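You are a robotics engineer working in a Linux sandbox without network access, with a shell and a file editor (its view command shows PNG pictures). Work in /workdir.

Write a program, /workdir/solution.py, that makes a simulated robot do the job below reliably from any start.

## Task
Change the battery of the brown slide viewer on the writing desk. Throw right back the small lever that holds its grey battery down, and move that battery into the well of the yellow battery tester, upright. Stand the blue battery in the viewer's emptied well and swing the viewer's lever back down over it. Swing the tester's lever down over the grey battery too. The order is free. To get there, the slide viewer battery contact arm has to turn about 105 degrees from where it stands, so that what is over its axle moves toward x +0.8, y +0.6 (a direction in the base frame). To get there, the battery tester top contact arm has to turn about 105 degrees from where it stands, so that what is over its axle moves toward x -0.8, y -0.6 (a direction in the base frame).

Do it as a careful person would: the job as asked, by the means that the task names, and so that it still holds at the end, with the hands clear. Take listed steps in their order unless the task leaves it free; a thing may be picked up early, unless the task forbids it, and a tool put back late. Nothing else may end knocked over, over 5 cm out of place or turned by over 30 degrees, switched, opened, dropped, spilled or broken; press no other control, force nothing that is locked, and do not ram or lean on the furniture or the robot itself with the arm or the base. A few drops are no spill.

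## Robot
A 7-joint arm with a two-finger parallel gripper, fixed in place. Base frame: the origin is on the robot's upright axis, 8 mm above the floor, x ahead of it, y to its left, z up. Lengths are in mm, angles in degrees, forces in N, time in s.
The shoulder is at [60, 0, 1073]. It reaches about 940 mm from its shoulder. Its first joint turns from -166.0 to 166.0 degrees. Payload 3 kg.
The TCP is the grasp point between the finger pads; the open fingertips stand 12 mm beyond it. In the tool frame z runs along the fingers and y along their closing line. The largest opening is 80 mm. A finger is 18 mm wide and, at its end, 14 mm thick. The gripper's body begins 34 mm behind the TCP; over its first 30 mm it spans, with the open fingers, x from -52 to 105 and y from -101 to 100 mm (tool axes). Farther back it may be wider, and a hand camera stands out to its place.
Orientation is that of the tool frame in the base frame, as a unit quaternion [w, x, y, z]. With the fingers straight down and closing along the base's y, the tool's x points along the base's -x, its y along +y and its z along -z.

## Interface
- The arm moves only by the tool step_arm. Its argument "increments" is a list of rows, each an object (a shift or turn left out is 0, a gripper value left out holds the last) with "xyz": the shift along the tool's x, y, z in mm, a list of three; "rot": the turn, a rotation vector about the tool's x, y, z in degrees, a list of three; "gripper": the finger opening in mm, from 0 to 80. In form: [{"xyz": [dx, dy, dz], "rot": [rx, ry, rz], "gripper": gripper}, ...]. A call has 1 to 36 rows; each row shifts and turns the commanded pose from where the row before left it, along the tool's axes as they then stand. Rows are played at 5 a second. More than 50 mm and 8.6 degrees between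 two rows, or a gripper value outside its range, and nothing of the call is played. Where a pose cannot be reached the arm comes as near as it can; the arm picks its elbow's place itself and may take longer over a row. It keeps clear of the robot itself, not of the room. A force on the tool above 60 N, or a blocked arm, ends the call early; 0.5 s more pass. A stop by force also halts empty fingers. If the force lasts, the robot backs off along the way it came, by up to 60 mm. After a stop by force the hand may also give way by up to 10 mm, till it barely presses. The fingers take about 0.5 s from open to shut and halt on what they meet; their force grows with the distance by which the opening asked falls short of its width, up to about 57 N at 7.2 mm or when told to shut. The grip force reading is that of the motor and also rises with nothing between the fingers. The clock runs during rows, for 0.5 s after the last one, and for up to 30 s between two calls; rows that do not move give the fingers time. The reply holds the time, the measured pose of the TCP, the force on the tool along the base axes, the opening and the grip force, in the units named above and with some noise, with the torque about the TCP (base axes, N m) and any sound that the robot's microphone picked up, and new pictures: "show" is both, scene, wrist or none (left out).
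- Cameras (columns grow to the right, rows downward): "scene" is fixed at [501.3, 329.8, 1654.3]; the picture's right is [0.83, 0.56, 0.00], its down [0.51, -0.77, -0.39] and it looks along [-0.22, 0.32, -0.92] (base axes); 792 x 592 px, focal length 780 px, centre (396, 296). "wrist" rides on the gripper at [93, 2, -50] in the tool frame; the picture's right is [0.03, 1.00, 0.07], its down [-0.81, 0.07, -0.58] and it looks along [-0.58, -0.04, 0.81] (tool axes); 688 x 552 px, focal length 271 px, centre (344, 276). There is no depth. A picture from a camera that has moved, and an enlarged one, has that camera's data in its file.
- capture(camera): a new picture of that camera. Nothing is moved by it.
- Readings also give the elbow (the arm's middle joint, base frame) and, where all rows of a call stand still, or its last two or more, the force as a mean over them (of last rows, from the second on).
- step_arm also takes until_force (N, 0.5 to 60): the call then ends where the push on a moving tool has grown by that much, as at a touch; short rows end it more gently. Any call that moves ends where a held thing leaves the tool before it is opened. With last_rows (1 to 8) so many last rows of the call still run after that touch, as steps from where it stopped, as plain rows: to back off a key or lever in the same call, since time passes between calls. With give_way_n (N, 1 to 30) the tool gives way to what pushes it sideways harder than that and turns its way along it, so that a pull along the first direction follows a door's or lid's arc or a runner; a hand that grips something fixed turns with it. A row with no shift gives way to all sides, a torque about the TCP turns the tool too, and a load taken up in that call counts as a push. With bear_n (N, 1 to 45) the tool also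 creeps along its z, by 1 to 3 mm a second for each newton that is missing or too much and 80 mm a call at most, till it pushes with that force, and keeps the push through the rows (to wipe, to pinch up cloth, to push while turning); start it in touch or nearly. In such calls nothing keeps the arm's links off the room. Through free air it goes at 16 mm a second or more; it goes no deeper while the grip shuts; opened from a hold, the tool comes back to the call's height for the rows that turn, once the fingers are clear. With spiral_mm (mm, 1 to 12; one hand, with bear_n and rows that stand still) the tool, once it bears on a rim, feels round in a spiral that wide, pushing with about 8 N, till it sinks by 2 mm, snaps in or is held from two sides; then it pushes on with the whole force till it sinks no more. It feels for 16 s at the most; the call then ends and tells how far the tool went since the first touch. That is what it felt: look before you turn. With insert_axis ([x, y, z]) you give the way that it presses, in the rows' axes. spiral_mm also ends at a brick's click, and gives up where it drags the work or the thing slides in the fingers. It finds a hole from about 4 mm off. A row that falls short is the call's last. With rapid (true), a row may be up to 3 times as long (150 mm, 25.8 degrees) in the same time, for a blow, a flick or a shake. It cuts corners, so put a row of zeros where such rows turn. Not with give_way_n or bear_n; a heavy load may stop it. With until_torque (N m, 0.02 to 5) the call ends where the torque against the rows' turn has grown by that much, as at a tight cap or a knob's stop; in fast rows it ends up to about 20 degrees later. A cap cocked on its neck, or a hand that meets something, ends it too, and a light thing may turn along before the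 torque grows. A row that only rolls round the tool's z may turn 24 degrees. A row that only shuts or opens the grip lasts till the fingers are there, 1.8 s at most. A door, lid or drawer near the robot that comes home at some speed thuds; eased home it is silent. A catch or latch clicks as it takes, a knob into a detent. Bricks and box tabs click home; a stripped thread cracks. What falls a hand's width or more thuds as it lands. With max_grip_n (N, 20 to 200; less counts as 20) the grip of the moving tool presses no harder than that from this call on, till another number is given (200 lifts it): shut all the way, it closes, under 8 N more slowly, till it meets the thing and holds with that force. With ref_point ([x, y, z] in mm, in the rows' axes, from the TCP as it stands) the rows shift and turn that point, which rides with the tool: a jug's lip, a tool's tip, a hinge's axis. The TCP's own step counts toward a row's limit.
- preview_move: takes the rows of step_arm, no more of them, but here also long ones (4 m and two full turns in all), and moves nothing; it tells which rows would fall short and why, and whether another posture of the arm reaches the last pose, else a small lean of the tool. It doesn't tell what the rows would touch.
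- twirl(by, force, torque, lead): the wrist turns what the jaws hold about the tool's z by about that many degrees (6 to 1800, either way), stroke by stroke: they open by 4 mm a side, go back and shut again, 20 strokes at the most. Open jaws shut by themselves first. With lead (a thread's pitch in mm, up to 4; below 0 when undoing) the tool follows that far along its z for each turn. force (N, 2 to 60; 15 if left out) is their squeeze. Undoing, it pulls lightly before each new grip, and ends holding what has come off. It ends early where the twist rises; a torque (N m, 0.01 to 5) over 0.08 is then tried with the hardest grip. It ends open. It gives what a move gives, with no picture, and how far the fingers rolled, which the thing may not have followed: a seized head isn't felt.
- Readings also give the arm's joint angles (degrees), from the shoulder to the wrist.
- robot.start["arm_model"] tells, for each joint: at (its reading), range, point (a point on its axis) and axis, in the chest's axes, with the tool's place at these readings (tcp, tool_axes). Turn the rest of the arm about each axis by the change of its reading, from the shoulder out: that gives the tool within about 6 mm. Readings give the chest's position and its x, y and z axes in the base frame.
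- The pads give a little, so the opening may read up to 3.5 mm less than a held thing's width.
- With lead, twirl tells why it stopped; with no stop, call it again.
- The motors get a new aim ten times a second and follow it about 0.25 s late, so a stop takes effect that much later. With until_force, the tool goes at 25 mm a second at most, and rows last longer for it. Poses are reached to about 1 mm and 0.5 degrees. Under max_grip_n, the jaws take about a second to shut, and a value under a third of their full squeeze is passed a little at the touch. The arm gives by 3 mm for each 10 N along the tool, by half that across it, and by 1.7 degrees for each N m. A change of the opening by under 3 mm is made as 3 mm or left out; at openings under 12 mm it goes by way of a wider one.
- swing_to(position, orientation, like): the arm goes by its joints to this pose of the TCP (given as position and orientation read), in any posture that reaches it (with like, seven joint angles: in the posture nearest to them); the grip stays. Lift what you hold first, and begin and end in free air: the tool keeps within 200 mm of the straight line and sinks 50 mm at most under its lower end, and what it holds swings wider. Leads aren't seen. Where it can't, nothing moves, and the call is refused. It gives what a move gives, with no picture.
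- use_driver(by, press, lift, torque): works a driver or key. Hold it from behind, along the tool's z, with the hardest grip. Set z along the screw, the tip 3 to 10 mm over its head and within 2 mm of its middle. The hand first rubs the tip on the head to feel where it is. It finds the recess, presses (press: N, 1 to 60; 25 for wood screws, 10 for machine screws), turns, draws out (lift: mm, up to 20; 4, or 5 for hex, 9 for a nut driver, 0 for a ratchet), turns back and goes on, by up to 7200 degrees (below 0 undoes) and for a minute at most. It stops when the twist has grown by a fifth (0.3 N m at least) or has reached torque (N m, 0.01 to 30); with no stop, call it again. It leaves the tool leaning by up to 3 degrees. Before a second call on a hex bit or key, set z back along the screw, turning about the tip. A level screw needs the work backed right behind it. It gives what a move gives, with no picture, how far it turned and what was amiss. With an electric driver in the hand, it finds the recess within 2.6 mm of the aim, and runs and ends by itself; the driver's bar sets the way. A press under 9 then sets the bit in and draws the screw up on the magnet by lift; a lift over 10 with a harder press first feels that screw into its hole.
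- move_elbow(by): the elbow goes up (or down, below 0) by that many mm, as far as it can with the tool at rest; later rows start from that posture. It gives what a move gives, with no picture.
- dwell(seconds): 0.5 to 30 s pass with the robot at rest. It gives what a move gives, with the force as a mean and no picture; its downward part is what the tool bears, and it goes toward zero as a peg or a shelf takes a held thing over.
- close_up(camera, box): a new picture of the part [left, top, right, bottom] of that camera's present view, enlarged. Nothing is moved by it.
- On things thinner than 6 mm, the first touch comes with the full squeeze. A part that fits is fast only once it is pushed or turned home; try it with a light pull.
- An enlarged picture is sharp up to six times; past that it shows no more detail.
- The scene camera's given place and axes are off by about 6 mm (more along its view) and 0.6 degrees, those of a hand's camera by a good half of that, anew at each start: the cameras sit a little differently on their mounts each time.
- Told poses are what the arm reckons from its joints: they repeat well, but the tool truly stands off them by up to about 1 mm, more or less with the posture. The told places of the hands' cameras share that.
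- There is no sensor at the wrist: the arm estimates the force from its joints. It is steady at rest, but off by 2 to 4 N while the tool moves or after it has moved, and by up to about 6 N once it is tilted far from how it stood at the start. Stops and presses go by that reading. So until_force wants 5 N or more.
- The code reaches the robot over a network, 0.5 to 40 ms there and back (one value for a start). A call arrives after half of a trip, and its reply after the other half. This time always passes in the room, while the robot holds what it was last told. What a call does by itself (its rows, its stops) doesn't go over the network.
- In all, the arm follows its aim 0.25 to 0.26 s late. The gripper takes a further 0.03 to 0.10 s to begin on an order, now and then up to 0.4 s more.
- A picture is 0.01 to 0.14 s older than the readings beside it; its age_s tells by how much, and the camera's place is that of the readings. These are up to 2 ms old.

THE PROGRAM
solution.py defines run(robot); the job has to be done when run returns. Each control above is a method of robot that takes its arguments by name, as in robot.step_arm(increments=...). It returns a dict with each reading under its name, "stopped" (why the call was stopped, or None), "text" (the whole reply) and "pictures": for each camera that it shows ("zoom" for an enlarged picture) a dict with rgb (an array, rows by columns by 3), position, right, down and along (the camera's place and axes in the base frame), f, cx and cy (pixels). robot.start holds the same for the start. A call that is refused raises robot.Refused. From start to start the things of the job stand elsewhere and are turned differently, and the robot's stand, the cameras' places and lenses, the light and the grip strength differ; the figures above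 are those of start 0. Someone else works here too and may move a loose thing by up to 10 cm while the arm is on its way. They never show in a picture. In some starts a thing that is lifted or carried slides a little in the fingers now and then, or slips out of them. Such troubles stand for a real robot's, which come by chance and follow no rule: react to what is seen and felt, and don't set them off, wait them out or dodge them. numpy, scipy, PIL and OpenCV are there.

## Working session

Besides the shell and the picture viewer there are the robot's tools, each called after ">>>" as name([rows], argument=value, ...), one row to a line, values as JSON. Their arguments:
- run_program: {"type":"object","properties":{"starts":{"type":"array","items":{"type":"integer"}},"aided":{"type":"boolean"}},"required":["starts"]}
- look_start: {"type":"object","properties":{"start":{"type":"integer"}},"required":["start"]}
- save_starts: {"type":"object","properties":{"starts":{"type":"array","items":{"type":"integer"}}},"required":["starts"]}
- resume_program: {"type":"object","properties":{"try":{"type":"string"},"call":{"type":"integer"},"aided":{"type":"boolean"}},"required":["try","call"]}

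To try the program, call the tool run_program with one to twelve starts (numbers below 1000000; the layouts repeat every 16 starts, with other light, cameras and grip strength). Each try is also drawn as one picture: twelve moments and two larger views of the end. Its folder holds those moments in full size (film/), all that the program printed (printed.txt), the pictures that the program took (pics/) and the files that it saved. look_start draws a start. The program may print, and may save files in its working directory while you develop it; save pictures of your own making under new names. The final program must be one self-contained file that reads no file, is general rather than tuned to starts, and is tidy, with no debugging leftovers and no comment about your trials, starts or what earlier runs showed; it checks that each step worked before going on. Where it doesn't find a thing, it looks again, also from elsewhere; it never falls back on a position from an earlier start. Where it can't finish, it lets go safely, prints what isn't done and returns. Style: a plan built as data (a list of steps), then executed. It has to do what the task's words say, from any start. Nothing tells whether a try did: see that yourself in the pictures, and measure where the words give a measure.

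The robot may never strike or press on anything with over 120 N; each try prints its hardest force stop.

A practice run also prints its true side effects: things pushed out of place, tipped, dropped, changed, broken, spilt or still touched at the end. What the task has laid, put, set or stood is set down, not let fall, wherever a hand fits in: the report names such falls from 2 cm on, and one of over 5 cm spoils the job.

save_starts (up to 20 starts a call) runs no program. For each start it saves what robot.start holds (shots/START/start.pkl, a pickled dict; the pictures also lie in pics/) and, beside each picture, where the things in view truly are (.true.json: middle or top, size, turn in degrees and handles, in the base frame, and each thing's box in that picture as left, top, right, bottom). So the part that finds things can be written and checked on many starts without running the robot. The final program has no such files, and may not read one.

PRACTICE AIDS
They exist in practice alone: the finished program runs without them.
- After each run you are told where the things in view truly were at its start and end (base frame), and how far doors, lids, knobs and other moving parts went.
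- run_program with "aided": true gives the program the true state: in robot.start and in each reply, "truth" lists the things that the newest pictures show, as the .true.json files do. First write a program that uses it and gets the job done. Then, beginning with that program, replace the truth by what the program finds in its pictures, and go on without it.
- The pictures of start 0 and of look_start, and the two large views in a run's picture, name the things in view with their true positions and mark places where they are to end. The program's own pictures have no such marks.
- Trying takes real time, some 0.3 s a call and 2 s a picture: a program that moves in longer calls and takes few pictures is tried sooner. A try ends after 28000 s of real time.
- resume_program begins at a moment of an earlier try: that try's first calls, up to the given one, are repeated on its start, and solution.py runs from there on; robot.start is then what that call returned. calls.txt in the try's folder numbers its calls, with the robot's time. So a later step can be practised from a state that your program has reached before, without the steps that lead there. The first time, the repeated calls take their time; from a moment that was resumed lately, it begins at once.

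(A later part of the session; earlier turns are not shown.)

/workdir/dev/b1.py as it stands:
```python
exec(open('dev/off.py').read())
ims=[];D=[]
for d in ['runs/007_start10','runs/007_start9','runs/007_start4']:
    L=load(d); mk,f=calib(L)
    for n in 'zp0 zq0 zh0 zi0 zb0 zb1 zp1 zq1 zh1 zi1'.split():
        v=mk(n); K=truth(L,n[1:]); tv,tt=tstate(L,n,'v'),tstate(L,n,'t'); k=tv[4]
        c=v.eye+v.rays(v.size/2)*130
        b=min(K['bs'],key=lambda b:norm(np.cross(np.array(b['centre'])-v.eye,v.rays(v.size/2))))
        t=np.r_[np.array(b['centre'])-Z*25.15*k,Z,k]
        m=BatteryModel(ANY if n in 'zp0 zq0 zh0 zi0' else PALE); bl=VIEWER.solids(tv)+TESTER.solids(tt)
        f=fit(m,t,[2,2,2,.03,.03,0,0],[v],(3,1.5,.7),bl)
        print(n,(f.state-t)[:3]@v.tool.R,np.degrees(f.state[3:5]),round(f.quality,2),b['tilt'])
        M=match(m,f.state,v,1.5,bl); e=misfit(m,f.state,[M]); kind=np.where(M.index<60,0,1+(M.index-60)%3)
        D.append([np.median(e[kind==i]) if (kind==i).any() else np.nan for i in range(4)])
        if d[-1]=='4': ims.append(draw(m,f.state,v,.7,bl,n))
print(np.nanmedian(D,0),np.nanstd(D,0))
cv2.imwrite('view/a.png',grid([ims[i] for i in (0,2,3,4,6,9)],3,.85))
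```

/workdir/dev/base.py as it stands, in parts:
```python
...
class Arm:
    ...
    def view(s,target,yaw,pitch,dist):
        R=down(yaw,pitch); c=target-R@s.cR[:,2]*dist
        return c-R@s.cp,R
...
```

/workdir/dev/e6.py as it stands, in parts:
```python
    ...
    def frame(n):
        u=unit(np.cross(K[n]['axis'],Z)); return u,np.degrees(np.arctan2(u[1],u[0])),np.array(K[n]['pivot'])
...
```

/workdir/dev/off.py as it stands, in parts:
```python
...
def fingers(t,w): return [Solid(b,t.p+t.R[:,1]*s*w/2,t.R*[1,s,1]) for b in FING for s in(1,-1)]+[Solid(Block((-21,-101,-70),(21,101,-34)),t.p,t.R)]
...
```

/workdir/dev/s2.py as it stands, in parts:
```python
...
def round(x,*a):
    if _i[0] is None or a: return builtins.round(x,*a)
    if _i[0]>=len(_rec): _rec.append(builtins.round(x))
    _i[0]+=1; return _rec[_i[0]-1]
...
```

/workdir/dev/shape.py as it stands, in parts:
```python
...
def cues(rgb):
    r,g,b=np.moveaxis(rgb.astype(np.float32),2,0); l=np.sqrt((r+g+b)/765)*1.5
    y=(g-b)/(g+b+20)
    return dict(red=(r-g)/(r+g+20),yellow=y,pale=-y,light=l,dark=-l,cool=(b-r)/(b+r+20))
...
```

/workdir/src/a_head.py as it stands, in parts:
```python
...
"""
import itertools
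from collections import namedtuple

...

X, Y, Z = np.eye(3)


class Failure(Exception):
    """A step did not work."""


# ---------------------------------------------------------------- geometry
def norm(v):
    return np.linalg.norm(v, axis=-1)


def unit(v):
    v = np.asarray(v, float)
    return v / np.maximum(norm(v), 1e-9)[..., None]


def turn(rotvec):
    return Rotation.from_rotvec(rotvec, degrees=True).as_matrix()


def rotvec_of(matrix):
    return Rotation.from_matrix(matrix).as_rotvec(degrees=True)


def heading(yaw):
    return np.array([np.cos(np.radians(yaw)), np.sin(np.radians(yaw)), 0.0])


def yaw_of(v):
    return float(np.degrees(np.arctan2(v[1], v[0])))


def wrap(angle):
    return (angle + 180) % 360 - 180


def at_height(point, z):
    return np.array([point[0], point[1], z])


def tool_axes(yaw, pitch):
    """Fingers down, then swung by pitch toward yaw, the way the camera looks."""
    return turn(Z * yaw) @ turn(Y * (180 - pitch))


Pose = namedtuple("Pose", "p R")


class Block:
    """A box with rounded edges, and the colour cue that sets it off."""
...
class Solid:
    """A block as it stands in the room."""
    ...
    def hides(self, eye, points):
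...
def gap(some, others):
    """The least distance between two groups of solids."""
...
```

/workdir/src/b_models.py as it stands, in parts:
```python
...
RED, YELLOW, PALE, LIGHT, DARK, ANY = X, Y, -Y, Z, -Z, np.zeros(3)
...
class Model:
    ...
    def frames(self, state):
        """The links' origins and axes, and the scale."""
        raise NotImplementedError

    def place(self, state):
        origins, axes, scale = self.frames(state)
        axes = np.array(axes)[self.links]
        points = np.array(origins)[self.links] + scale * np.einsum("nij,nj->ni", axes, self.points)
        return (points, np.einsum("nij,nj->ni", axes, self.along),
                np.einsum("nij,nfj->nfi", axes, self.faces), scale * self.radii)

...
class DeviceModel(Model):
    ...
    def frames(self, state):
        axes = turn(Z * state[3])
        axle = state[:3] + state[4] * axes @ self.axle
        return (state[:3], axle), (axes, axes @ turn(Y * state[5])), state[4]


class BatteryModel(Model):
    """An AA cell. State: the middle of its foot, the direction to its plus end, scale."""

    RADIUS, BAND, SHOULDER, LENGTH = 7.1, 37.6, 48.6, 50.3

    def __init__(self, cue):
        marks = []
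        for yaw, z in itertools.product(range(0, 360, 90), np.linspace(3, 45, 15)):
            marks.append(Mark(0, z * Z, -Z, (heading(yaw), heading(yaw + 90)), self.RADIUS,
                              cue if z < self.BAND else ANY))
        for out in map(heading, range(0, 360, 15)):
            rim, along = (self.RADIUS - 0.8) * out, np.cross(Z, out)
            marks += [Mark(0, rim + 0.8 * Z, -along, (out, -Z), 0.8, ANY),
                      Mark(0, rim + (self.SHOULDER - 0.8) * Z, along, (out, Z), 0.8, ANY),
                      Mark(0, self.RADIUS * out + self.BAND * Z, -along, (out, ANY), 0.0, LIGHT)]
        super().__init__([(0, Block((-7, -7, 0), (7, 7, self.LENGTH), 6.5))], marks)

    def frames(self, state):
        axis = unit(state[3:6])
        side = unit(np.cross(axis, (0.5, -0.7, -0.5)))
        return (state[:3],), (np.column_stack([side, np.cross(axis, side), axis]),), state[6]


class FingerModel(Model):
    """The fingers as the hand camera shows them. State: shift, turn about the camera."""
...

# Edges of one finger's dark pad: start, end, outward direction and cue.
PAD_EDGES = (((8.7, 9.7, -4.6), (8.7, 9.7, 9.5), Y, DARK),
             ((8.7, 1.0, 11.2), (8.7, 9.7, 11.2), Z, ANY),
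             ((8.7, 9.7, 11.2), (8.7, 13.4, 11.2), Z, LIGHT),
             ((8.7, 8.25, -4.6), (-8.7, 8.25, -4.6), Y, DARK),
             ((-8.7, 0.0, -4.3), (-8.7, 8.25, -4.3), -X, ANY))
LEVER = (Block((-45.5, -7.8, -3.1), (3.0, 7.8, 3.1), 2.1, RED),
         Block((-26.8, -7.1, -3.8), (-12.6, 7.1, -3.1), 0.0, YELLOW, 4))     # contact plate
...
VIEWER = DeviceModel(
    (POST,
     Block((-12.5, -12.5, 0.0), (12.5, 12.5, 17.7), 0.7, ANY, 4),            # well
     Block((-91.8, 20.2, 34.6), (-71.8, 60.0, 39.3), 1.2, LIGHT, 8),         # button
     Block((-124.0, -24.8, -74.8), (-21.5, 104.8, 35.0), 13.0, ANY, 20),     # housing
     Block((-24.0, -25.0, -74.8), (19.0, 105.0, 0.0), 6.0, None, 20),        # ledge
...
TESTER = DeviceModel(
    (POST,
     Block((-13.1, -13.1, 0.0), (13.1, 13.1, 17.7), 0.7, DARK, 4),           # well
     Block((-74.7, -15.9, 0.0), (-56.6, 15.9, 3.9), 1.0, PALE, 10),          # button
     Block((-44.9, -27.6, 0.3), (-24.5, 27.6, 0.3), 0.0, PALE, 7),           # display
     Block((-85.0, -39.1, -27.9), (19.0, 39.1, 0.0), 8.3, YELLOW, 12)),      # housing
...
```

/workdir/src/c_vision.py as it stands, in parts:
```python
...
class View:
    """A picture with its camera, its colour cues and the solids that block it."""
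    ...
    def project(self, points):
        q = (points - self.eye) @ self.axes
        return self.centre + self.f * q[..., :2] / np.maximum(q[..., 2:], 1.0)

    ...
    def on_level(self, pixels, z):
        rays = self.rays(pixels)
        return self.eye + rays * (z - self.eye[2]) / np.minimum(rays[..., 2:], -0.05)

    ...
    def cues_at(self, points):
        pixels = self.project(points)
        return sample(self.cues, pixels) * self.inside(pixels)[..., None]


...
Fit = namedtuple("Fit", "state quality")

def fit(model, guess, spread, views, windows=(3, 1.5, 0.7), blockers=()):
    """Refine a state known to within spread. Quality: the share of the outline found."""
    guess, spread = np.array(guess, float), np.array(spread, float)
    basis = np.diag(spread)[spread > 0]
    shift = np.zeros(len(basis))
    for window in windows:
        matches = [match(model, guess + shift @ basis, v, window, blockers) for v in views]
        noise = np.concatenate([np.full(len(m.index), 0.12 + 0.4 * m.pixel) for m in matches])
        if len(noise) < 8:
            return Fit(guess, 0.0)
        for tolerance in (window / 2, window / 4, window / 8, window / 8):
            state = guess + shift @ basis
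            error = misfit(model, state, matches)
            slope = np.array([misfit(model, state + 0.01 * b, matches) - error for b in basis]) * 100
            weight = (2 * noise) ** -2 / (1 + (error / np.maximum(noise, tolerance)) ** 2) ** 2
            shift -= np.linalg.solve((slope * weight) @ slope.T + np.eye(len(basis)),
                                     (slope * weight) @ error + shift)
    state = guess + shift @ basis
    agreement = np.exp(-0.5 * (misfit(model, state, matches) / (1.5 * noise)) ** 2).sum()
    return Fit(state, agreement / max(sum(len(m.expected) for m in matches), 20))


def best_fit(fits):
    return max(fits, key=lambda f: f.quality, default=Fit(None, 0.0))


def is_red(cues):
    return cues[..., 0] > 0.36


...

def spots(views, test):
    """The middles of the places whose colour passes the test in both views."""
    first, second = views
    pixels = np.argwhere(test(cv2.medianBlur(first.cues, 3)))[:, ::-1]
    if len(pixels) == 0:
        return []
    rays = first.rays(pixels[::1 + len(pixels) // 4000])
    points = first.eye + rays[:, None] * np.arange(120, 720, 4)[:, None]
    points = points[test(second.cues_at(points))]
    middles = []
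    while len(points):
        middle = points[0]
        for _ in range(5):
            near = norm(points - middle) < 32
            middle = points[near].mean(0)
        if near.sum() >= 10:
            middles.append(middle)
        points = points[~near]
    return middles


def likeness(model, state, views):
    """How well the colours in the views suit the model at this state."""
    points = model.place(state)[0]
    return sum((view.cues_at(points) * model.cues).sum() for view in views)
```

```bash
cd /workdir && python - <<'E'
s=open('src/a_head.py').read()
s=s.replace('''Pose = namedtuple("Pose", "p R")
''','''class Pose(namedtuple("Pose", "p R")):
    """A position and the axes there."""

    def raised(self, by):
        return Pose(self.p + by * Z, self.R)

    def inverse(self):
        return Pose(-self.p @ self.R, self.R.T)

    def carry(self, other):
        """The other pose, given in this one's frame."""
        return Pose(self.p + self.R @ other.p, self.R @ other.R)

    def offset(self, other):
        """The distance and the angle to the other pose."""
        return np.array([norm(other.p - self.p), norm(rotvec_of(self.R.T @ other.R))])
''')
open('src/a_head.py','w').write(s)

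s=open('src/b_models.py').read()
s=s.replace('''# Edges of one finger's dark pad''','''FINGER = (Block((-9.5, 0, -5), (9.5, 14.5, 12), 0.5), Block((-10.5, 7, -36), (10.5, 28, -5), 0.5))
PALM = Block((-21, -101, -70), (21, 101, -34), 1, spacing=10)
WRIST = (Block((-53, -16, -75), (-20, 16, -44), 1),
         Block((-32, -104, -105), (32, 104, -60), 8, spacing=25),
         Block((-55, -55, -250), (55, 55, -100), 25, spacing=25),
         Block((20, -16, -90), (85, 16, -60), 2, spacing=12))
CAMERA_CASE = Block((-16, -16, -32), (16, 16, 1), 1)

# Edges of one finger's dark pad''')
open('src/b_models.py','w').write(s)

s=open('src/c_vision.py').read()
s=s.replace('''def fit(model, guess, spread, views, windows=(3, 1.5, 0.7), blockers=()):''','''def fit(model, guess, spread, views, windows, blockers=(), seed=0):''')
s=s.replace('''    shift = np.zeros(len(basis))
''','''    shift = np.random.default_rng(seed).normal(size=len(basis)) * bool(seed)
''')
s=s.replace('''def is_red(cues):''','''
def refit(model, guess, spreads, views, blockers):
    """Fit from several starting points; a wider spread counts only if it is clearly better."""
    best = Fit(guess, -1.0)
    for spread in spreads:
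        tries = (fit(model, guess, spread, views, windows, blockers, seed)
                 for seed in range(5) for windows in ((2, 1, 0.6), (7, 4, 2, 1, 0.6)))
        found = best_fit(tries)
        if found.quality > best.quality + 0.08:
            best = found
        if best.quality > 0.75:
            break
    return best


def is_red(cues):''')
open('src/c_vision.py','w').write(s)
E
cat > src/d_robot.py <<'E'

# ------------------------------------------------------------------- robot

class Arm:
    """Moves the tool through poses of the base frame."""

    REACH = 690     # of the wrist from the shoulder, with the elbow still bent

    def __init__(self, robot):
        self.robot = robot
        joints = robot.start["arm_model"]
        self.shoulder = np.add(robot.start["chest position"], joints["point"][0])
        self.middle_twist = -np.mean(joints["range"][-1])
        self.read(robot.start)
        self.aim = self.home = self.pose

    def read(self, reply):
        axes = Rotation.from_quat(np.roll(reply["orientation"], -1)).as_matrix()
        self.pose = Pose(np.array(reply["position"]), axes)
        self.opening = reply["grip_width"]
        return reply.get("stopped")

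    def bearing(self, point):
        return yaw_of(point - self.shoulder)

    def twist(self, pose):
        """How far the last joint stands from the middle of its range."""
        return wrap(yaw_of(pose.R[:, 1]) - 90 - self.bearing(pose.p) - self.middle_twist)

    def reaches(self, pose):
        wrist = (pose.p - self.shoulder) @ pose.R - 207 * Z
        stretch = np.hypot(norm(wrist[:2]) - 88, wrist[2])
        return 260 < stretch < self.REACH and abs(self.twist(pose)) < 155

    def follow(self, poses, step=40, opening=None, **options):
        """Go through the poses by step a row. Returns why the arm stopped early, or None."""
        rows, at, stopped = [], self.aim, None
        for pose in poses:
            count = int(max(1, *np.ceil(at.offset(pose) / (step, 8))))
            shift, swing = (pose.p - at.p) / count, rotvec_of(at.R.T @ pose.R) / count
            for _ in range(count):
                rows.append({"xyz": (shift @ at.R).tolist(), "rot": swing.tolist()})
                at = Pose(at.p + shift, at.R @ turn(swing))
        if opening is not None:
            rows[0]["gripper"] = opening
        while rows and not stopped:
            stopped = self.read(self.robot.step_arm(increments=rows[:36], **options))
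            rows = rows[36:]
        trust = 1.0 if stopped or (at.offset(self.pose) > (2.5, 1.1)).any() else 0.3
        self.aim = Pose(at.p + trust * (self.pose.p - at.p),
                        at.R @ turn(trust * rotvec_of(at.R.T @ self.pose.R)))
        return stopped

    def go(self, *poses, within=25.0, **options):
        """Go through the poses and make sure of arriving."""
        for path in (poses, poses[-1:], poses[-1:]):
            stopped = self.follow(path, **options)
            if stopped:
                raise Failure(f"the arm stopped: {stopped}")
            if self.pose.offset(poses[-1]).max() < within:
                return
        if self.pose.offset(poses[-1]).max() > within + 1.5:
            raise Failure("the arm falls short of its aim")

    def grip(self, opening):
        if self.read(self.robot.step_arm(increments=[{"gripper": opening}], max_grip_n=60)):
            self.aim = self.pose

    def rest(self):
        self.read(self.robot.dwell(seconds=0.5))


def finger_solids(pose, opening):
    return [Solid(block, pose.p + pose.R[:, 1] * side * opening / 2, pose.R * (1, side, 1))
            for block in FINGER for side in (1, -1)]


def place_of(picture):
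    return Pose(np.array(picture["position"]),
                np.column_stack([picture["right"], picture["down"], picture["along"]]))


class Camera:
    """The hand camera. Its told place is corrected by where it shows the fingers."""

    def __init__(self, robot, arm):
        self.robot, self.arm = robot, arm
        picture = robot.capture(camera="wrist")["pictures"]["wrist"]
        self.correction = Pose(np.zeros(3), np.eye(3))
        self.mount = arm.pose.inverse().carry(place_of(picture))
        self.field = View(picture, *self.mount)

    def look(self, points=None, border=15):
        """A picture: all that the camera sees, or the part with these points enlarged."""
        self.arm.rest()
        tool, size = self.arm.pose, self.field.size
        share = 1.0
        if points is not None:
            pixels = np.clip(self.field.project((points - tool.p) @ tool.R), 0, size)
            lo, hi = pixels.min(0) - border, pixels.max(0) + border
            share = max(*(hi - lo) / size, 0.18)
        if share < 0.9:
            corner = np.clip((lo + hi - share * size) / 2, 0, (1 - share) * size)
            box = [int(v) for v in (*corner, *(corner + share * size))]
            reply = self.robot.close_up(camera="wrist", box=box)
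        else:
            reply = self.robot.capture(camera="wrist")
        picture, = reply["pictures"].values()
        hand = finger_solids(tool, self.arm.opening) + [Solid(PALM, *tool)]
        return View(picture, *place_of(picture).carry(self.correction), hand)

    def fit_fingers(self, opening, spread, windows, nudges):
        self.arm.grip(opening)
        tool = self.arm.pose
        views = [self.look(tool.p[None] + side * (opening / 2 + 8) * tool.R[:, 1], border=65)
                 for side in (1, -1)]
        tool, told = self.arm.pose, Pose(views[1].eye, views[1].axes)
        model = FingerModel(PAD_EDGES, tool, told.p, self.arm.opening)
        found = best_fit(fit(model, np.r_[told.R @ (a, b, 0), 0, 0, 0], spread, views, windows)
                         for a, b in itertools.product(nudges, nudges))
        if found.quality < 0.55:
            raise Failure("the fingers can't be made out in the picture")
        (origin,), (axes,), _ = model.frames(found.state)
        self.mount = Pose(origin, axes).inverse().carry(told)
        self.correction = self.correction.carry(told.inverse().carry(tool.carry(self.mount)))
        self.field.eye, self.field.axes = self.mount

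    def calibrate(self):
        self.fit_fingers(34, (5, 5, 5, 0, 0, 0), (4, 2, 1), (0, -5, 5))
        self.fit_fingers(80, (3, 3, 3, 0.35, 0.35, 0.35), (2, 1, 0.5), (0, -1, 1))

E
cat > src/e_things.py <<'E'

# ------------------------------------------------------------------ things

class Thing:
    """Something on the desk, and the state of its model as last seen."""

    def __init__(self, name, model, colour):
        self.name, self.model, self.colour = name, model, colour
        self.state = None

    def solids(self):
        return [] if self.state is None else self.model.solids(self.state)

    def points(self):
        return self.model.place(self.state)[0]


class Device(Thing):
    """The viewer or the tester."""

    ROUGH = (8, 8, 8, 10, 0.06, 6)
    STEREO = ((3, 3, 3, 3, 0.02, 4),)
    SINGLE = ((2, 2, 0.5, 1.5, 0, 3), (5, 5, 1, 4, 0, 15))

    def __init__(self, name, model, angle):
        super().__init__(name, model, is_red)
        self.first_angle = angle

    well = property(lambda self: self.state[:3])
    yaw = property(lambda self: self.state[3])
    scale = property(lambda self: self.state[4])
    angle = property(lambda self: self.first_angle if self.state is None else self.state[5])
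    middle = property(lambda self: self.well + 30 * Z)

    def guesses(self, spot, scale):
        """States that put the lever's middle at this spot."""
        for yaw in range(0, 360, 8):
            state = np.array([0, 0, 0, yaw, scale, self.angle], float)
            state[:3] = spot - self.model.on_lever(state, 21)
            yield state

    def looks_right(self, state, views):
        tip = self.model.on_lever(state, 37)[None]
        return 0.8 < state[4] < 1.2 and any(view.cues_at(tip)[0, 0] > 0.2 for view in views)

    def lever_grip(self, angle, pitch):
        """The pose that holds the lever by its sides, near its end."""
        axes = tool_axes(self.yaw, pitch)
        return Pose(self.model.on_lever(np.r_[self.state[:5], angle], 36) - 4 * axes[:, 2], axes)


class Battery(Thing):
    ROUGH = (6, 6, 6, 0.15, 0.15, 0.15, 0)
    STEREO = ((3, 3, 2, 0, 0, 0, 0), (4, 4, 4, 0.15, 0.15, 0.15, 0))
    SINGLE = ((2, 2, 0.5, 0, 0, 0, 0), (3, 3, 1, 0.1, 0.1, 0.1, 0))
    HELD = ((0.6, 0.6, 0.6, 0.01, 0.01, 0.01, 0), (2, 2, 3, 0.06, 0.06, 0.06, 0))

    def __init__(self, name, cue, colour, seat=None):
        super().__init__(name, BatteryModel(cue), colour)
        self.seat = seat

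    foot = property(lambda self: self.state[:3])
    up = property(lambda self: unit(self.state[3:6]))
    scale = property(lambda self: self.state[6])
    top = property(lambda self: self.foot + self.up * self.scale * BatteryModel.LENGTH)
    middle = property(lambda self: (self.foot + self.top) / 2)

    def guesses(self, spot, scale):
        """States, standing or lying, that put the sleeve's middle at this spot."""
        for up in (Z, *map(heading, range(0, 360, 12))):
            yield np.r_[spot - 20 * scale * up, up, scale]

    def looks_right(self, state, views):
        sleeve = state[:3] + np.outer(np.linspace(20, 34, 15), unit(state[3:6]))
        sleeve = (sleeve[:, None] + 3 * np.vstack([np.eye(3), -np.eye(3)])).reshape(-1, 3)
        return any(self.colour(view.cues_at(sleeve)).mean() > 0.2 for view in views)

    def carried(self, pose, state):
        """A state given in this pose's frame."""
        return np.r_[pose.p + pose.R @ state[:3], pose.R @ state[3:6], state[6]]

    def stands_in(self, device):
        off = self.foot - device.well
        return norm(off[:2]) < 6 and abs(off[2]) < 5 and self.up[2] > np.cos(np.radians(9))

E
python - <<'E'
s=open('/workdir/src/b_models.py').read()
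s=s.replace('''        return (state[:3], axle), (axes, axes @ turn(Y * state[5])), state[4]
''','''        return (state[:3], axle), (axes, axes @ turn(Y * state[5])), state[4]

    def on_lever(self, state, radius):
        (_, axle), (_, axes), scale = self.frames(state)
        return axle - scale * radius * axes[:, 0]
''')
open('/workdir/src/b_models.py','w').write(s)
s=open('/workdir/src/c_vision.py').read()
s=s.replace('''def spots(views''','''def is_grey(cues):
    return (abs(cues[..., 0]) < 0.08) & (abs(cues[..., 1]) < 0.1) & (cues[..., 2] > 0.5)


def spots(views''')
open('/workdir/src/c_vision.py','w').write(s)
E
sed -i "s/m=BatteryModel(ANY if n in 'zp0 zq0 zh0 zi0' else PALE)/m=BatteryModel(ANY)/" dev/b1.py && python dev/b1.py | grep -E "1 |^\["
```

```text
zq0 [ 0.41 -0.17  0.4 ] [0.21 0.28] 0.87 0
zb1 [-0.98 -0.27  1.12] [-0.35  0.59] 0.89 0
zp1 [-0.72 -0.45  0.95] [-0.28  0.73] 0.85 0
zq1 [-1.33 -0.11  1.17] [-0.32  0.09] 0.88 0
zh1 [ 0.42 -0.29  0.01] [-0.41  0.08] 0.72 0
zi1 [0. 0. 0.] [0. 0.] 0.0 0
zp0 [0.04 0.26 0.38] [0.66 0.3 ] 0.81 0
zq0 [ 0.13 -0.27  0.55] [0.31 0.52] 0.82 0
zb1 [-1.45  0.47 -0.48] [-0.45  1.07] 0.79 0
zp1 [-1.84  0.14  1.41] [-0.45  0.81] 0.81 0
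zq1 [-1.85  0.02  0.69] [-0.45  0.68] 0.82 0
zh1 [-1.09  0.49  0.92] [0.12 0.48] 0.95 0
zi1 [-1.47 -0.63  1.5 ] [-0.9  -0.13] 0.84 1
zp0 [ 1.03 -0.05  0.87] [ 0.67 -0.24] 0.81 0
zb1 [0.16 0.55 0.51] [-0.27  0.61] 0.83 0
zp1 [-0.78  0.41  1.33] [-0.37  0.36] 0.89 0
zq1 [-0.84  0.53  1.25] [-0.37  0.5 ] 0.87 0
zh1 [-1.1  -0.19  1.71] [-1.07  0.94] 0.78 0
zi1 [-0.15 -1.45  1.57] [-0.51 -0.18] 0.84 1
[ 0.07 -0.02 -0.07 -0.01] [0.09 0.03 0.12 0.03]
```

```bash
cd /workdir && sed -i 's/= 7.1, 37.6, 48.6, 50.3/= 7.05, 37.6, 48.6, 50.3/' src/b_models.py && cat > src/f_job.py <<'E'

# --------------------------------------------------------------- workplace

FOUND, SEEN = 0.55, 0.45    # fit qualities that identify a thing, and that confirm it
READY = 32                  # finger opening around a lever or a battery

# Where to look from, in turn: farther out, to the left, and the turn of the hand.
STATIONS = ((0, 0, 0), (-130, 170, 0), (-130, -170, 0), (-40, 190, -70), (-40, -190, 70),
            (-220, 0, 0), (0, 420, 0), (0, -420, 0), (100, 100, -90), (100, -100, 90),
            (-300, 500, 0), (-300, -500, 0))


class Workplace:
    """What is known of the desk, and how to look at it and move over it."""

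    def __init__(self, robot):
        self.arm = Arm(robot)
        self.camera = Camera(robot, self.arm)
        self.viewer = Device("slide viewer", VIEWER, SHUT)
        self.tester = Device("battery tester", TESTER, BACK)
        self.grey = Battery("grey battery", ANY, is_grey, seat=self.viewer)
        self.blue = Battery("blue battery", PALE, is_blue)
        self.things = self.viewer, self.tester, self.grey, self.blue
        self.held = self.hold = None    # the battery in the fingers, and its state in the tool frame
        self.overview = None

        # Until a device is measured: the middle of the scene camera's view, well below the hand.
        self.desk, self.scale = self.arm.home.p[2] - 330, 1.0
        scene = robot.start["pictures"]["scene"]
        view = View(scene, *place_of(scene))
        self.centre = view.on_level(view.centre, self.desk)

    def solids(self, *apart):
        return [s for thing in self.things if thing not in apart for s in thing.solids()]

    def room(self, pose, obstacles, finger_obstacles=None):
        """What the open hand has to spare at this pose, beyond a safety margin."""
        bulk = [Solid(block, *pose) for block in (PALM, *WRIST)]
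        bulk.append(Solid(CAMERA_CASE, *pose.carry(self.camera.mount)))
        spare = []
        for parts, others, margin in ((bulk, obstacles, 4.0),
                                      (finger_solids(pose, READY), finger_obstacles or obstacles, 1.0)):
            lowest = min(part.points()[:, 2].min() - part.radius for part in parts)
            spare.append(min(gap(parts, others), lowest - self.desk) - margin)
        return min(spare)

    def travel_height(self):
        """Where the hand and its load pass over the viewer's raised lever."""
        return self.desk + (230 if self.held else 180) * self.scale + 25

    def rise(self):
        lack = self.travel_height() - self.arm.aim.p[2]
        if lack > 5:
            self.arm.go(self.arm.aim.raised(lack), step=25)

    def travel(self, pose, opening=None):
        """Go over to above the pose."""
        self.rise()
        start = self.arm.aim
        end = pose.raised(max(self.travel_height() - pose.p[2], 0))
        path = [end]
        twists = self.arm.twist(start), self.arm.twist(end)
        if np.ptp(twists) > 100:
            halfway = (start.p + end.p) / 2
            yaw = self.arm.bearing(halfway) + self.arm.middle_twist + np.mean(twists)
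            path.insert(0, Pose(halfway, tool_axes(yaw, 10)))
        self.arm.go(*path, step=30 if self.held else 45, opening=opening)

    def look(self, points=None):
        view = self.camera.look(points)
        if self.held:
            self.held.state = self.held.carried(self.arm.pose, self.hold)
        return view

    def stereo_poses(self, target, yaw, height):
        """Two poses side by side from which the camera looks at the target toward yaw."""
        axes = tool_axes(yaw, 0)
        eye = axes @ self.camera.mount.p
        for lean in (0.55, 0.7, 0.85, 0.4, 1.0, 0.25, 1.2):
            back = lean * (height + eye[2] - target[2]) * heading(yaw)
            poses = [Pose(at_height(target - back - eye + side * axes[:, 1], height), axes)
                     for side in (-55, 55)]
            if all(map(self.arm.reaches, poses)):
                return sorted(poses, key=lambda pose: norm(pose.p - self.arm.pose.p))
        return []

    def photograph(self, poses, points=None):
        views = []
        for pose in poses:
            self.travel(pose, opening=None if self.held else 80)
            views.append(self.look(points))
            views[-1].blockers += self.held.solids() if self.held else []
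        return views

    def inspect(self, thing):
        """Measure a thing where it was last seen. Returns the views, or None if it is gone."""
        def shown(poses):
            points, hidden = thing.points(), False
            for pose, solid in itertools.product(poses, self.solids(thing, self.held)):
                hidden |= solid.hides(pose.carry(self.camera.mount).p, points)
            return min(1 - np.mean(hidden), 0.7 if isinstance(thing, Device) else 1) if poses else -1

        front = thing.yaw if isinstance(thing, Device) else self.arm.bearing(thing.middle)
        poses = max((self.stereo_poses(thing.middle, front + by, self.travel_height())
                     for by in (0, -45, 45, -90, 90, 135, 180)), key=shown)
        if not poses:
            return None
        views = self.photograph(poses, thing.points())
        found = refit(thing.model, thing.state, thing.STEREO, views, self.solids(thing, self.held))
        if found.quality < FOUND or not thing.looks_right(found.state, views):
            return None
        thing.state = found.state
        if isinstance(thing, Device):
            self.scale = thing.scale
            self.desk = thing.well[2] - thing.scale * thing.model.floor
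        return views

    def recognise(self, thing, views, near):
        """Look for a thing in two wide views, and note where it seems to be."""
        others = [t.middle for t in self.things
                  if type(t) is type(thing) and t is not thing and t.state is not None]
        places = [spot for spot in spots(views, thing.colour) if abs(spot[2] - self.desk) < 250]
        fits = []
        for spot in sorted(places, key=lambda spot: norm(spot - near))[:40]:
            guesses = sorted(thing.guesses(spot, self.scale),
                             key=lambda guess: -likeness(thing.model, guess, views))
            for guess in guesses[:8]:
                found = fit(thing.model, guess, thing.ROUGH, views, (10, 6, 3, 1.5))
                if (found.quality > SEEN and thing.looks_right(found.state, views)
                        and all(norm(found.state[:2] - other[:2]) > 30 for other in others)):
                    fits.append(found)
            if best_fit(fits).quality > 0.68:
                break
        if fits:
            thing.state = best_fit(fits).state
        return bool(fits)

    def overviews(self, near, fresh):
        """Pairs of wide views of the desk, from one station after the other."""
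        if self.overview and not fresh:
            yield self.overview
        for out, left, by in STATIONS:
            target = near + turn(Z * self.arm.bearing(near)) @ (out, left, 0)
            poses = self.stereo_poses(target, self.arm.bearing(target) + by, self.desk + 310)
            if poses:
                self.overview = self.photograph(poses)
                yield self.overview

    def find(self, thing):
        """Measure a thing, searching the desk if need be. Returns the close views of it."""
        known = thing.state is not None
        views = self.inspect(thing) if known else None
        if views:
            return views
        near = thing.middle if known else self.centre
        for overview in self.overviews(near, fresh=known):
            views = self.recognise(thing, overview, near) and self.inspect(thing)
            if views:
                return views
        raise Failure(f"the {thing.name} is nowhere to be seen")

    def find_battery(self, battery):
        """Measure a battery: in the well where it belongs, or else wherever it is."""
        if battery.seat:
            views = self.find(battery.seat)
            battery.state = np.r_[battery.seat.well, Z, battery.seat.scale]
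            found = refit(battery.model, battery.state, battery.STEREO, views, battery.seat.solids())
            if found.quality > SEEN:
                battery.state = found.state
                return
            battery.seat = None
        self.find(battery)

    def track(self, thing):
        """Measure a thing from where the hand is."""
        view = self.look(thing.points())
        found = refit(thing.model, thing.state, thing.SINGLE, [view], self.solids(thing))
        if found.quality < SEEN:
            raise Failure(f"the {thing.name} is not where it was")
        thing.state = found.state

    def track_hold(self):
        """Measure how the battery sits in the fingers."""
        battery = self.held
        battery.state = battery.carried(self.arm.pose, self.hold)
        view = self.look(battery.middle + 35 * np.vstack([np.eye(3), -np.eye(3)]))
        if self.arm.opening < 7:
            raise Failure(f"the {battery.name} has left the fingers")
        fits = []
        for swing, slide in itertools.product((0, 15, -15, 30, -30, 45, -45), (0, 8, -8)):
            shifted = self.arm.pose.carry(Pose(np.zeros(3), turn(Y * swing)))
            guess = battery.carried(shifted, self.hold)
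            guess[:3] -= slide * guess[3:6]
            fits.append(refit(battery.model, guess, battery.HELD, [view], self.solids(battery)))
            if fits[-1].quality > 0.68:
                break
        if best_fit(fits).quality < SEEN:
            raise Failure(f"the {battery.name} can't be made out in the fingers")
        battery.state = best_fit(fits).state
        self.hold = battery.carried(self.arm.pose.inverse(), battery.state)


# ------------------------------------------------------------------ levers

def plan_stroke(place, device, goal):
    """The next turn of a lever toward goal, as (angle, pose) pairs, as long as there is room for."""
    obstacles = place.solids()
    bodies = [s for s in place.solids(place.grey, place.blue) if s.block not in LEVER]
    rest = goal - device.angle
    least = int(np.ceil(abs(rest) / 30))
    for count, pitch in itertools.product(range(least, least + 8), range(0, 40, 3)):
        angles = np.linspace(device.angle, device.angle + rest / count, 8)
        poses = [device.lever_grip(angle, pitch + angles.max() - angle) for angle in angles]
        ends = poses[0], poses[-1]
        if (all(place.arm.reaches(pose) for pose in ends)
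                and all(place.room(pose, obstacles, bodies) > 1 for pose in ends)):
            return angles[-1], poses
    raise Failure(f"the hand can't get at the {device.name}'s lever")


def lever_watch(place, device):
    """The pose with the fingers around the lever from which the camera sees most of it."""
    poses = [device.lever_grip(device.angle, pitch) for pitch in range(0, 40, 3)]
    return next(filter(place.arm.reaches, poses), poses[-1])


def swing_lever(place, device, goal):
    arm = place.arm
    place.find(device)
    if abs(device.angle - goal) < LEVER_PLAY:
        return
    beyond = goal + 3 * np.sign(goal - device.angle)
    plan_stroke(place, device, beyond)
    place.travel(lever_watch(place, device), opening=READY)
    place.track(device)
    arm.go(lever_watch(place, device).raised(30), step=25)
    place.track(device)
    arm.go(lever_watch(place, device), step=5, until_force=GUARD)
    place.track(device)
    for _ in range(12):
        angle, poses = plan_stroke(place, device, beyond)
        arm.go(poses[0], step=10, within=1.2)
        arm.grip(0)
        if not 11 < arm.opening / device.scale < 19:
            raise Failure(f"the fingers missed the {device.name}'s lever")
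        arm.follow(poses[1:])
        arm.grip(READY)
        device.state[5] = np.clip(angle, SHUT, BACK)
        arm.go(lever_watch(place, device), step=10, within=2)
        place.track(device)
        if np.isclose(angle, beyond) and abs(device.angle - goal) < LEVER_PLAY:
            return
    raise Failure(f"the {device.name}'s lever stands at {device.angle:.0f} degrees")


# --------------------------------------------------------------- batteries

def upright_pose(hold, foot, yaw):
    """The pose that stands a held battery on this point."""
    axes = tool_axes(yaw, 0) @ Rotation.align_vectors([-Z], [unit(hold[3:6])])[0].as_matrix()
    return Pose(foot - axes @ hold[:3], axes)


def room_from_above(place, pose, battery):
    if not place.arm.reaches(pose):
        return -np.inf
    return min(place.room(pose.raised(by), place.solids(battery)) for by in (0, 25))


def plan_seating(place, battery, hold, device):
    """The best heading of the hand for standing a battery so held in the well, and its merit."""
    merits = {}
    for by in (0, 15, -15, 30, -30, 45, -45):
        room = room_from_above(place, upright_pose(hold, device.well, device.yaw + by), battery)
        merits[by] = min(room, 5) - abs(by) / 20 if room > -1 else -np.inf
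    by = max(merits, key=merits.get)
    return device.yaw + by, merits[by]


def grips(battery):
    """Groups of poses that take the battery by its plus end; a group's all hold it alike."""
    if battery.up[2] > 0.8:
        sides = [unit(np.cross(battery.up, heading(yaw))) for yaw in range(0, 360, 10)]
        for lean, depth in itertools.product((18, 22, 26, 32, 10, 0), (6, 3)):
            yield [Pose(battery.top - depth * battery.up, grip_axes(battery.up, side, lean))
                   for side in sides]


def grip_axes(up, side, lean):
    return np.column_stack([np.cross(up, side), side, -up]) @ turn(-lean * Y)


def plan_grip(place, battery, device):
    """The best pose for taking the battery, if possible one that also suits the well."""
    front = battery.seat.yaw if battery.seat else place.arm.bearing(battery.foot)
    options = []
    for poses in grips(battery):
        hold = battery.carried(poses[0].inverse(), battery.state)
        seating = max(plan_seating(place, battery, hold, device)[1], -50)
        for pose in poses:
            room = room_from_above(place, pose, battery)
            if room > 0:
                away = abs(wrap(yaw_of(pose.R[:, 1]) - 90 - front))
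                options.append((min(room, 10) / 2 + seating - away / 60 - norm(hold[:3]) / 3, pose))
    if not options:
        raise Failure(f"the hand can't get at the {battery.name}")
    return max(options, key=lambda option: option[0])[1]


def take(place, battery, pose):
    arm = place.arm
    offset = pose.p - battery.top
    place.travel(pose, opening=READY)
    for height, options in ((35, {"step": 25}), (0, {"step": 5, "until_force": GUARD})):
        place.track(battery)
        arm.go(Pose(battery.top + offset, pose.R).raised(height), within=1.5, **options)
    place.track(battery)
    hold = battery.carried(arm.pose.inverse(), battery.state)
    hold[[1, 4]] = 0
    arm.grip(0)
    if not 9 < arm.opening / battery.scale < 17:
        raise Failure(f"the fingers missed the {battery.name}")
    place.held, place.hold = battery, hold
    arm.go(arm.aim.raised(25), step=8)
    place.track_hold()
    battery.seat = None


def lower(place, foot):
    """Lower the held battery until it stands on this point. False if something stops it."""
    arm, battery = place.arm, place.held
    left = np.inf
    for _ in range(4):
        before, left = left, battery.carried(arm.pose, place.hold)[2] - foot[2]
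        if left < 2 or before - left < 2:
            break
        arm.follow([arm.pose.raised(-left - 2)], step=3, until_force=TOUCH)
    place.track_hold()
    return battery.foot[2] - foot[2] < 4


def release(place):
    place.arm.grip(READY - 4)
    place.held = None
    place.arm.go(place.arm.aim.raised(30), step=10)


def seat(place, device):
    arm, battery = place.arm, place.held

    def seated(nudge=0):
        yaw, merit = plan_seating(place, battery, place.hold, device)
        if merit == -np.inf:
            raise Failure(f"the {battery.name} doesn't fit in the way it is held")
        return upright_pose(place.hold, device.well + nudge * heading(device.yaw), yaw)

    place.travel(seated())
    place.track(device)
    arm.go(seated().raised(55), step=20)
    for nudge in (0, 2, -2):
        place.track(device)
        place.track_hold()
        arm.go(seated(nudge).raised(26), step=5, within=0.9, until_force=GUARD)
        battery.seat = device
        if lower(place, device.well) and battery.stands_in(device):
            release(place)
            return
        arm.go(seated().raised(55), step=10)
    raise Failure(f"the {battery.name} won't go into the {device.name}")


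def move_battery(place, battery, device):
    place.find(device)
    if not place.held:
        place.find_battery(battery)
        if battery.stands_in(device):
            return
        take(place, battery, plan_grip(place, battery, device))
    seat(place, device)
    place.find_battery(battery)
    if not battery.stands_in(device):
        raise Failure(f"the {battery.name} doesn't stand in the {device.name}")


# -------------------------------------------------------------------- plan

def calibrate(place):
    place.camera.calibrate()


def survey(place, *devices):
    for device in devices:
        place.find(device)


def throw_back(place, device):
    swing_lever(place, device, BACK)


def swing_down(place, device):
    swing_lever(place, device, SHUT)


def check(place, battery, device):
    place.find_battery(battery)
    if not battery.stands_in(device):
        raise Failure(f"the {battery.name} doesn't stand in the {device.name}")
    if device.angle > SHUT + LEVER_PLAY:
        swing_down(place, device)


Step = namedtuple("Step", "text action things")

PLAN = [
    Step("measure where the hand camera sits", calibrate, ()),
    Step("find the tester and the viewer", survey, ("tester",)),
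    Step("throw the viewer's lever back", throw_back, ("viewer",)),
    Step("move the grey battery into the tester", move_battery, ("grey", "tester")),
    Step("stand the blue battery in the viewer", move_battery, ("blue", "viewer")),
    Step("swing the viewer's lever down", swing_down, ("viewer",)),
    Step("swing the tester's lever down", swing_down, ("tester",)),
    Step("check the tester", check, ("grey", "tester")),
    Step("check the viewer", check, ("blue", "viewer")),
]


def back_off(place):
    """Let go of anything but a battery that is still in the fingers, and rise."""
    place.arm.rest()
    if place.arm.opening < 7:
        place.held = None
    if not place.held:
        place.arm.grip(READY)
    place.rise()


def perform(place, step, troubles):
    for _ in range(ATTEMPTS):
        try:
            step.action(place, *(getattr(place, name) for name in step.things))
            return True
        except troubles as trouble:
            print(f"Trying to {step.text}: {trouble}")
            with contextlib.suppress(*troubles):
                back_off(place)
    return False


def run(robot):
    troubles = Failure, robot.Refused
    place = Workplace(robot)
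    steps = list(PLAN)
    while steps and perform(place, steps[0], troubles):
        steps.pop(0)
    with contextlib.suppress(*troubles):
        place.travel(place.arm.home)
    print("Not done: " + "; ".join(step.text for step in steps) if steps else "Done.")
E
python - <<'E'
s=open('/workdir/src/a_head.py').read()
s=s.replace("import itertools\n","import contextlib\nimport itertools\n")
s=s.replace('''X, Y, Z = np.eye(3)
''','''X, Y, Z = np.eye(3)

SHUT, BACK = 2.0, 110.0     # a lever's angle on a battery, and thrown right back
LEVER_PLAY = 3.5            # how near to those it has to be seen
TOUCH, GUARD = 6, 12        # N: at setting down, and at meeting something unexpected
ATTEMPTS = 6                # at each step of the plan
''')
open('/workdir/src/a_head.py','w').write(s)
E
cat > dev/trace.py <<'E'

# ---- dev tracing
import pickle as _pk, time as _tm, traceback as _tb, sys as _sys
np.set_printoptions(precision=1,suppress=True,linewidth=200)
class _Rec:
    def __init__(s,r): s.r=r; s.start=r.start; s.Refused=r.Refused; s.log=[]; s.K={}; s.note('start',{},r.start)
    def note(s,n,k,o):
        oo=dict(o); oo['pictures']={c:dict(p,rgb=cv2.imencode('.png',p['rgb'])[1]) for c,p in (o.get('pictures') or {}).items()}
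        s.log.append((n,k,oo)); t=o.get('truth')
        if t and o.get('pictures'):
            T=t['things'] if isinstance(t,dict) else t
            s.K.update({x['name']:x for x in T}); s.K['bs']=[x for x in T if x['name']=='battery']
        if n=='step_arm':
            extra=[l for l in o['text'].split('\n') if 'sound' in l or 'hear' in l or 'short' in l]
            if o['stopped'] or extra or norm(np.array(o['contact_force']))>5 or 'max_grip_n' in k: print('    call',len(s.log)-1,'t',o['t'],o['position'],'F',o['contact_force'],'w',o['grip_width'],o['finger_force'],'q4',o['joint angles'][3],(o['stopped'] or '')[:50],extra)
    def __getattr__(s,n):
        def f(**k):
            o=getattr(s.r,n)(**k); s.note(n,k,o); return o
        return f
_run=run; _refit=refit; _R=[]; _FITS=[]
def refit(model,guess,spreads,views,blockers):
    f=_refit(model,guess,spreads,views,blockers); K=_R[0].K; e=''
    try:
        if isinstance(model,DeviceModel):
            l,w=(K['slide viewer battery contact arm'],K['slide viewer battery well']) if model is VIEWER else (K['battery tester top contact arm'],K['battery tester well'])
            e=np.r_[(f.state[:3]-w['top'])@turn(Z*f.state[3]),wrap(f.state[3]-w['yaw']-90),f.state[5]-l['now']]
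        else:
            c=f.state[:3]+unit(f.state[3:6])*25.15*f.state[6]; b=min(K['bs'],key=lambda b:norm(c-b['centre']))
            e=np.r_[(c-b['centre'])@turn(Z*yaw_of(views[0].axes[:,2])),b['tilt']]
    except Exception: pass
    dev=isinstance(model,DeviceModel); st=f.state
    print(' ',len(_FITS),_sys._getframe(1).f_code.co_name,('V' if model is VIEWER else 'T') if dev else 'B','q%.2f'%f.quality,st[:3],('yaw %.1f k %.3f ang %.1f'%tuple(st[3:])) if dev else 'tilt %.1f'%np.degrees(np.arccos(unit(st[3:6])[2])),'moved %.1f'%norm(st[:3]-guess[:3]),'err',e)
    _FITS.append((model,f,views if getattr(_R[0].r,'offline',0) is True else None,list(blockers),np.array(guess)))
    return f
def _wrap(n):
    g=globals()[n]
    def f(*a,**k):
        r=g(*a,**k)
        if n=='plan_grip': print('  grip yaw %.0f pitch %.0f'%(yaw_of(r.R[:,1])-90,np.degrees(np.arcsin(-r.R[2,0]))),'hold',a[1].carried(r.inverse(),a[1].state)[:3],'room %.1f'%room_from_above(a[0],r,a[1]))
        if n=='plan_stroke': print('  stroke to %.0f pitch %.0f'%(r[0],np.degrees(np.arcsin(-r[1][0].R[2,0]))))
        return r
    globals()[n]=f
_wrap('plan_grip');_wrap('plan_stroke')
_perform=perform
def perform(place,step,troubles):
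    print('STEP',step.text,'call',len(_R[0].log)-1); _R.append(place); return _perform(place,step,troubles)
def run(robot):
    r=_Rec(robot); _R[:]=[r]; t0=_tm.time()
    try: _run(r)
    except Exception: print(_tb.format_exc())
    finally:
        print('calls',len(r.log),'pics',sum(bool(o['pictures']) for _,_,o in r.log),'real',round(_tm.time()-t0),'cpu',round(_tm.process_time()),'t',[o['t'] for _,_,o in r.log if 't' in o][-1])
        if getattr(robot,'offline',0) is not True: _pk.dump(r.log,open('rec.pkl','wb')); print(' \n'*1500)
E
cat > dev/build.sh <<'E'
#!/bin/sh
cd /workdir; cat src/*.py > solution.py; [ "$1" = dev ] && cat dev/trace.py >> solution.py; python -c "import ast;ast.parse(open('solution.py').read())"; wc -l solution.py
E
chmod +x dev/build.sh; dev/build.sh dev; python -c "import scipy;print(scipy.__version__)"; python -m pyflakes solution.py
```

```text
1188 solution.py
1.16.1
python3.13: No module named pyflakes
```

>>> run_program(starts=[0], aided=true)

```text
start 0: the program ran to its end; ended at 40 s after 54 calls; force stops 0; side effects: none; picture: runs/008_start0/film.png
truly, at the start (base frame, mm): slide viewer battery contact arm middle [472.0, 648.0, 846.0], turned to 2.1 degrees (shut 0.0, open 110.0); battery middle [473.0, 649.0, 817.0], turned -55.0 degrees; battery tester well top [549.0, 535.0, 748.0], turned -53.0 degrees; television stand middle [-191.0, 1646.0, 280.0], turned -48.0 degrees; battery tester top contact arm middle [571.0, 551.0, 819.0], turned to 110.0 degrees (shut 0.0, open 110.0); battery middle [225.0, 739.0, 745.0], turned -47.0 degrees; slide viewer battery well top [473.0, 649.0, 793.0], turned -55.0 degrees; battery tester test button middle [499.0, 497.0, 750.0], slid to -0.0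 (shut 0.0, open 3.0); battery tester middle [526.0, 518.0, 759.0], turned -53.0 degrees
truly, at the end (base frame, mm): slide viewer battery contact arm middle [472.0, 648.0, 846.0], turned to 2.1 degrees (shut 0.0, open 110.0); battery middle [473.0, 649.0, 817.0], turned -55.0 degrees; battery tester well top [549.0, 535.0, 748.0], turned -53.0 degrees; television stand middle [-191.0, 1646.0, 280.0], turned -48.0 degrees; battery tester top contact arm middle [571.0, 551.0, 819.0], turned to 110.0 degrees (shut 0.0, open 110.0); battery middle [225.0, 739.0, 745.0], turned -47.0 degrees; slide viewer battery well top [473.0, 649.0, 793.0], turned -55.0 degrees; battery tester test button middle [499.0, 497.0, 750.0], slid to -0.0 (shut 0.0, open 3.0); battery tester middle [526.0, 518.0, 759.0], turned -53.0 degrees
truly, parts that move: slide viewer battery contact arm turns from 0 (shut) to 110 (open) degrees: 2.1 at the start, 2.1 to 2.1 on the way, 2.1 at the end; battery tester top contact arm turns from 0 (shut) to 110 (open) degrees: 110 at the start, 110 to 110 on the way, 110 at the end; battery tester test button slides from 0 (shut) to 3 (open) mm: -0 at the start, -0 to -0 on the way, -0 at the end
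```

```bash
cd /workdir && grep -v '^ *$' runs/008_start0/printed.txt | head -40; wc -l src/*; ls src
```

```text
STEP measure where the hand camera sits call 1
    call 2 t 1.1 [409.2, 251.3, 1071.9] F [0.5, 0.2, 0.3] w 33.6 0.1 q4 140.0  []
    call 7 t 4.3 [409.2, 251.3, 1072.0] F [0.5, 0.2, 0.3] w 79.5 0.0 q4 140.0  []
Trying to measure where the hand camera sits: the fingers can't be made out in the picture
    call 13 t 8.7 [409.2, 251.3, 1072.0] F [0.4, 0.2, 0.3] w 32.4 0.0 q4 140.0  []
    call 14 t 9.5 [409.2, 251.3, 1072.0] F [0.4, 0.2, 0.2] w 32.4 0.1 q4 140.0  []
    call 19 t 12.7 [409.2, 251.3, 1072.0] F [0.5, 0.3, 0.3] w 80.0 0.1 q4 140.0  []
Trying to measure where the hand camera sits: the fingers can't be made out in the picture
    call 25 t 16.9 [409.2, 251.3, 1071.9] F [0.5, 0.3, 0.3] w 31.9 0.1 q4 140.0  []
    call 26 t 17.7 [409.2, 251.3, 1072.0] F [0.5, 0.3, 0.4] w 34.9 0.1 q4 140.0  []
Trying to measure where the hand camera sits: the fingers can't be made out in the picture
    call 32 t 22.2 [409.2, 251.3, 1072.0] F [0.5, 0.3, 0.4] w 31.9 0.1 q4 140.0  []
    call 33 t 23.5 [409.2, 251.3, 1071.9] F [0.5, 0.3, 0.3] w 34.9 0.0 q4 140.0  []
Trying to measure where the hand camera sits: the fingers can't be made out in the picture
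    call 39 t 28.0 [409.2, 251.3, 1072.0] F [0.5, 0.3, 0.3] w 31.9 0.1 q4 140.0  []
    call 40 t 29.3 [409.2, 251.3, 1072.0] F [0.6, 0.4, 0.3] w 34.9 0.1 q4 140.0  []
Trying to measure where the hand camera sits: the fingers can't be made out in the picture
    call 46 t 33.9 [409.2, 251.3, 1072.0] F [0.4, 0.3, 0.3] w 31.9 0.1 q4 140.0  []
    call 47 t 34.6 [409.2, 251.3, 1072.0] F [0.5, 0.3, 0.4] w 34.9 0.1 q4 140.0  []
Trying to measure where the hand camera sits: the fingers can't be made out in the picture
    call 53 t 39.2 [409.2, 251.3, 1072.0] F [0.4, 0.4, 0.3] w 31.9 0.0 q4 140.0  []
Not done: measure where the hand camera sits; find the tester and the viewer; throw the viewer's lever back; move the grey battery into the tester; stand the blue battery in the viewer; swing the viewer's lever down; swing the tester's lever down; check the tester; check the viewer
calls 55 pics 18 real 43 cpu 1 t 39.9
  142 src/a_head.py
  138 src/b_models.py
  182 src/c_vision.py
  131 src/d_robot.py
   85 src/e_things.py
  457 src/f_job.py
 1135 total
a_head.py
b_models.py
c_vision.py
d_robot.py
e_things.py
f_job.py
```

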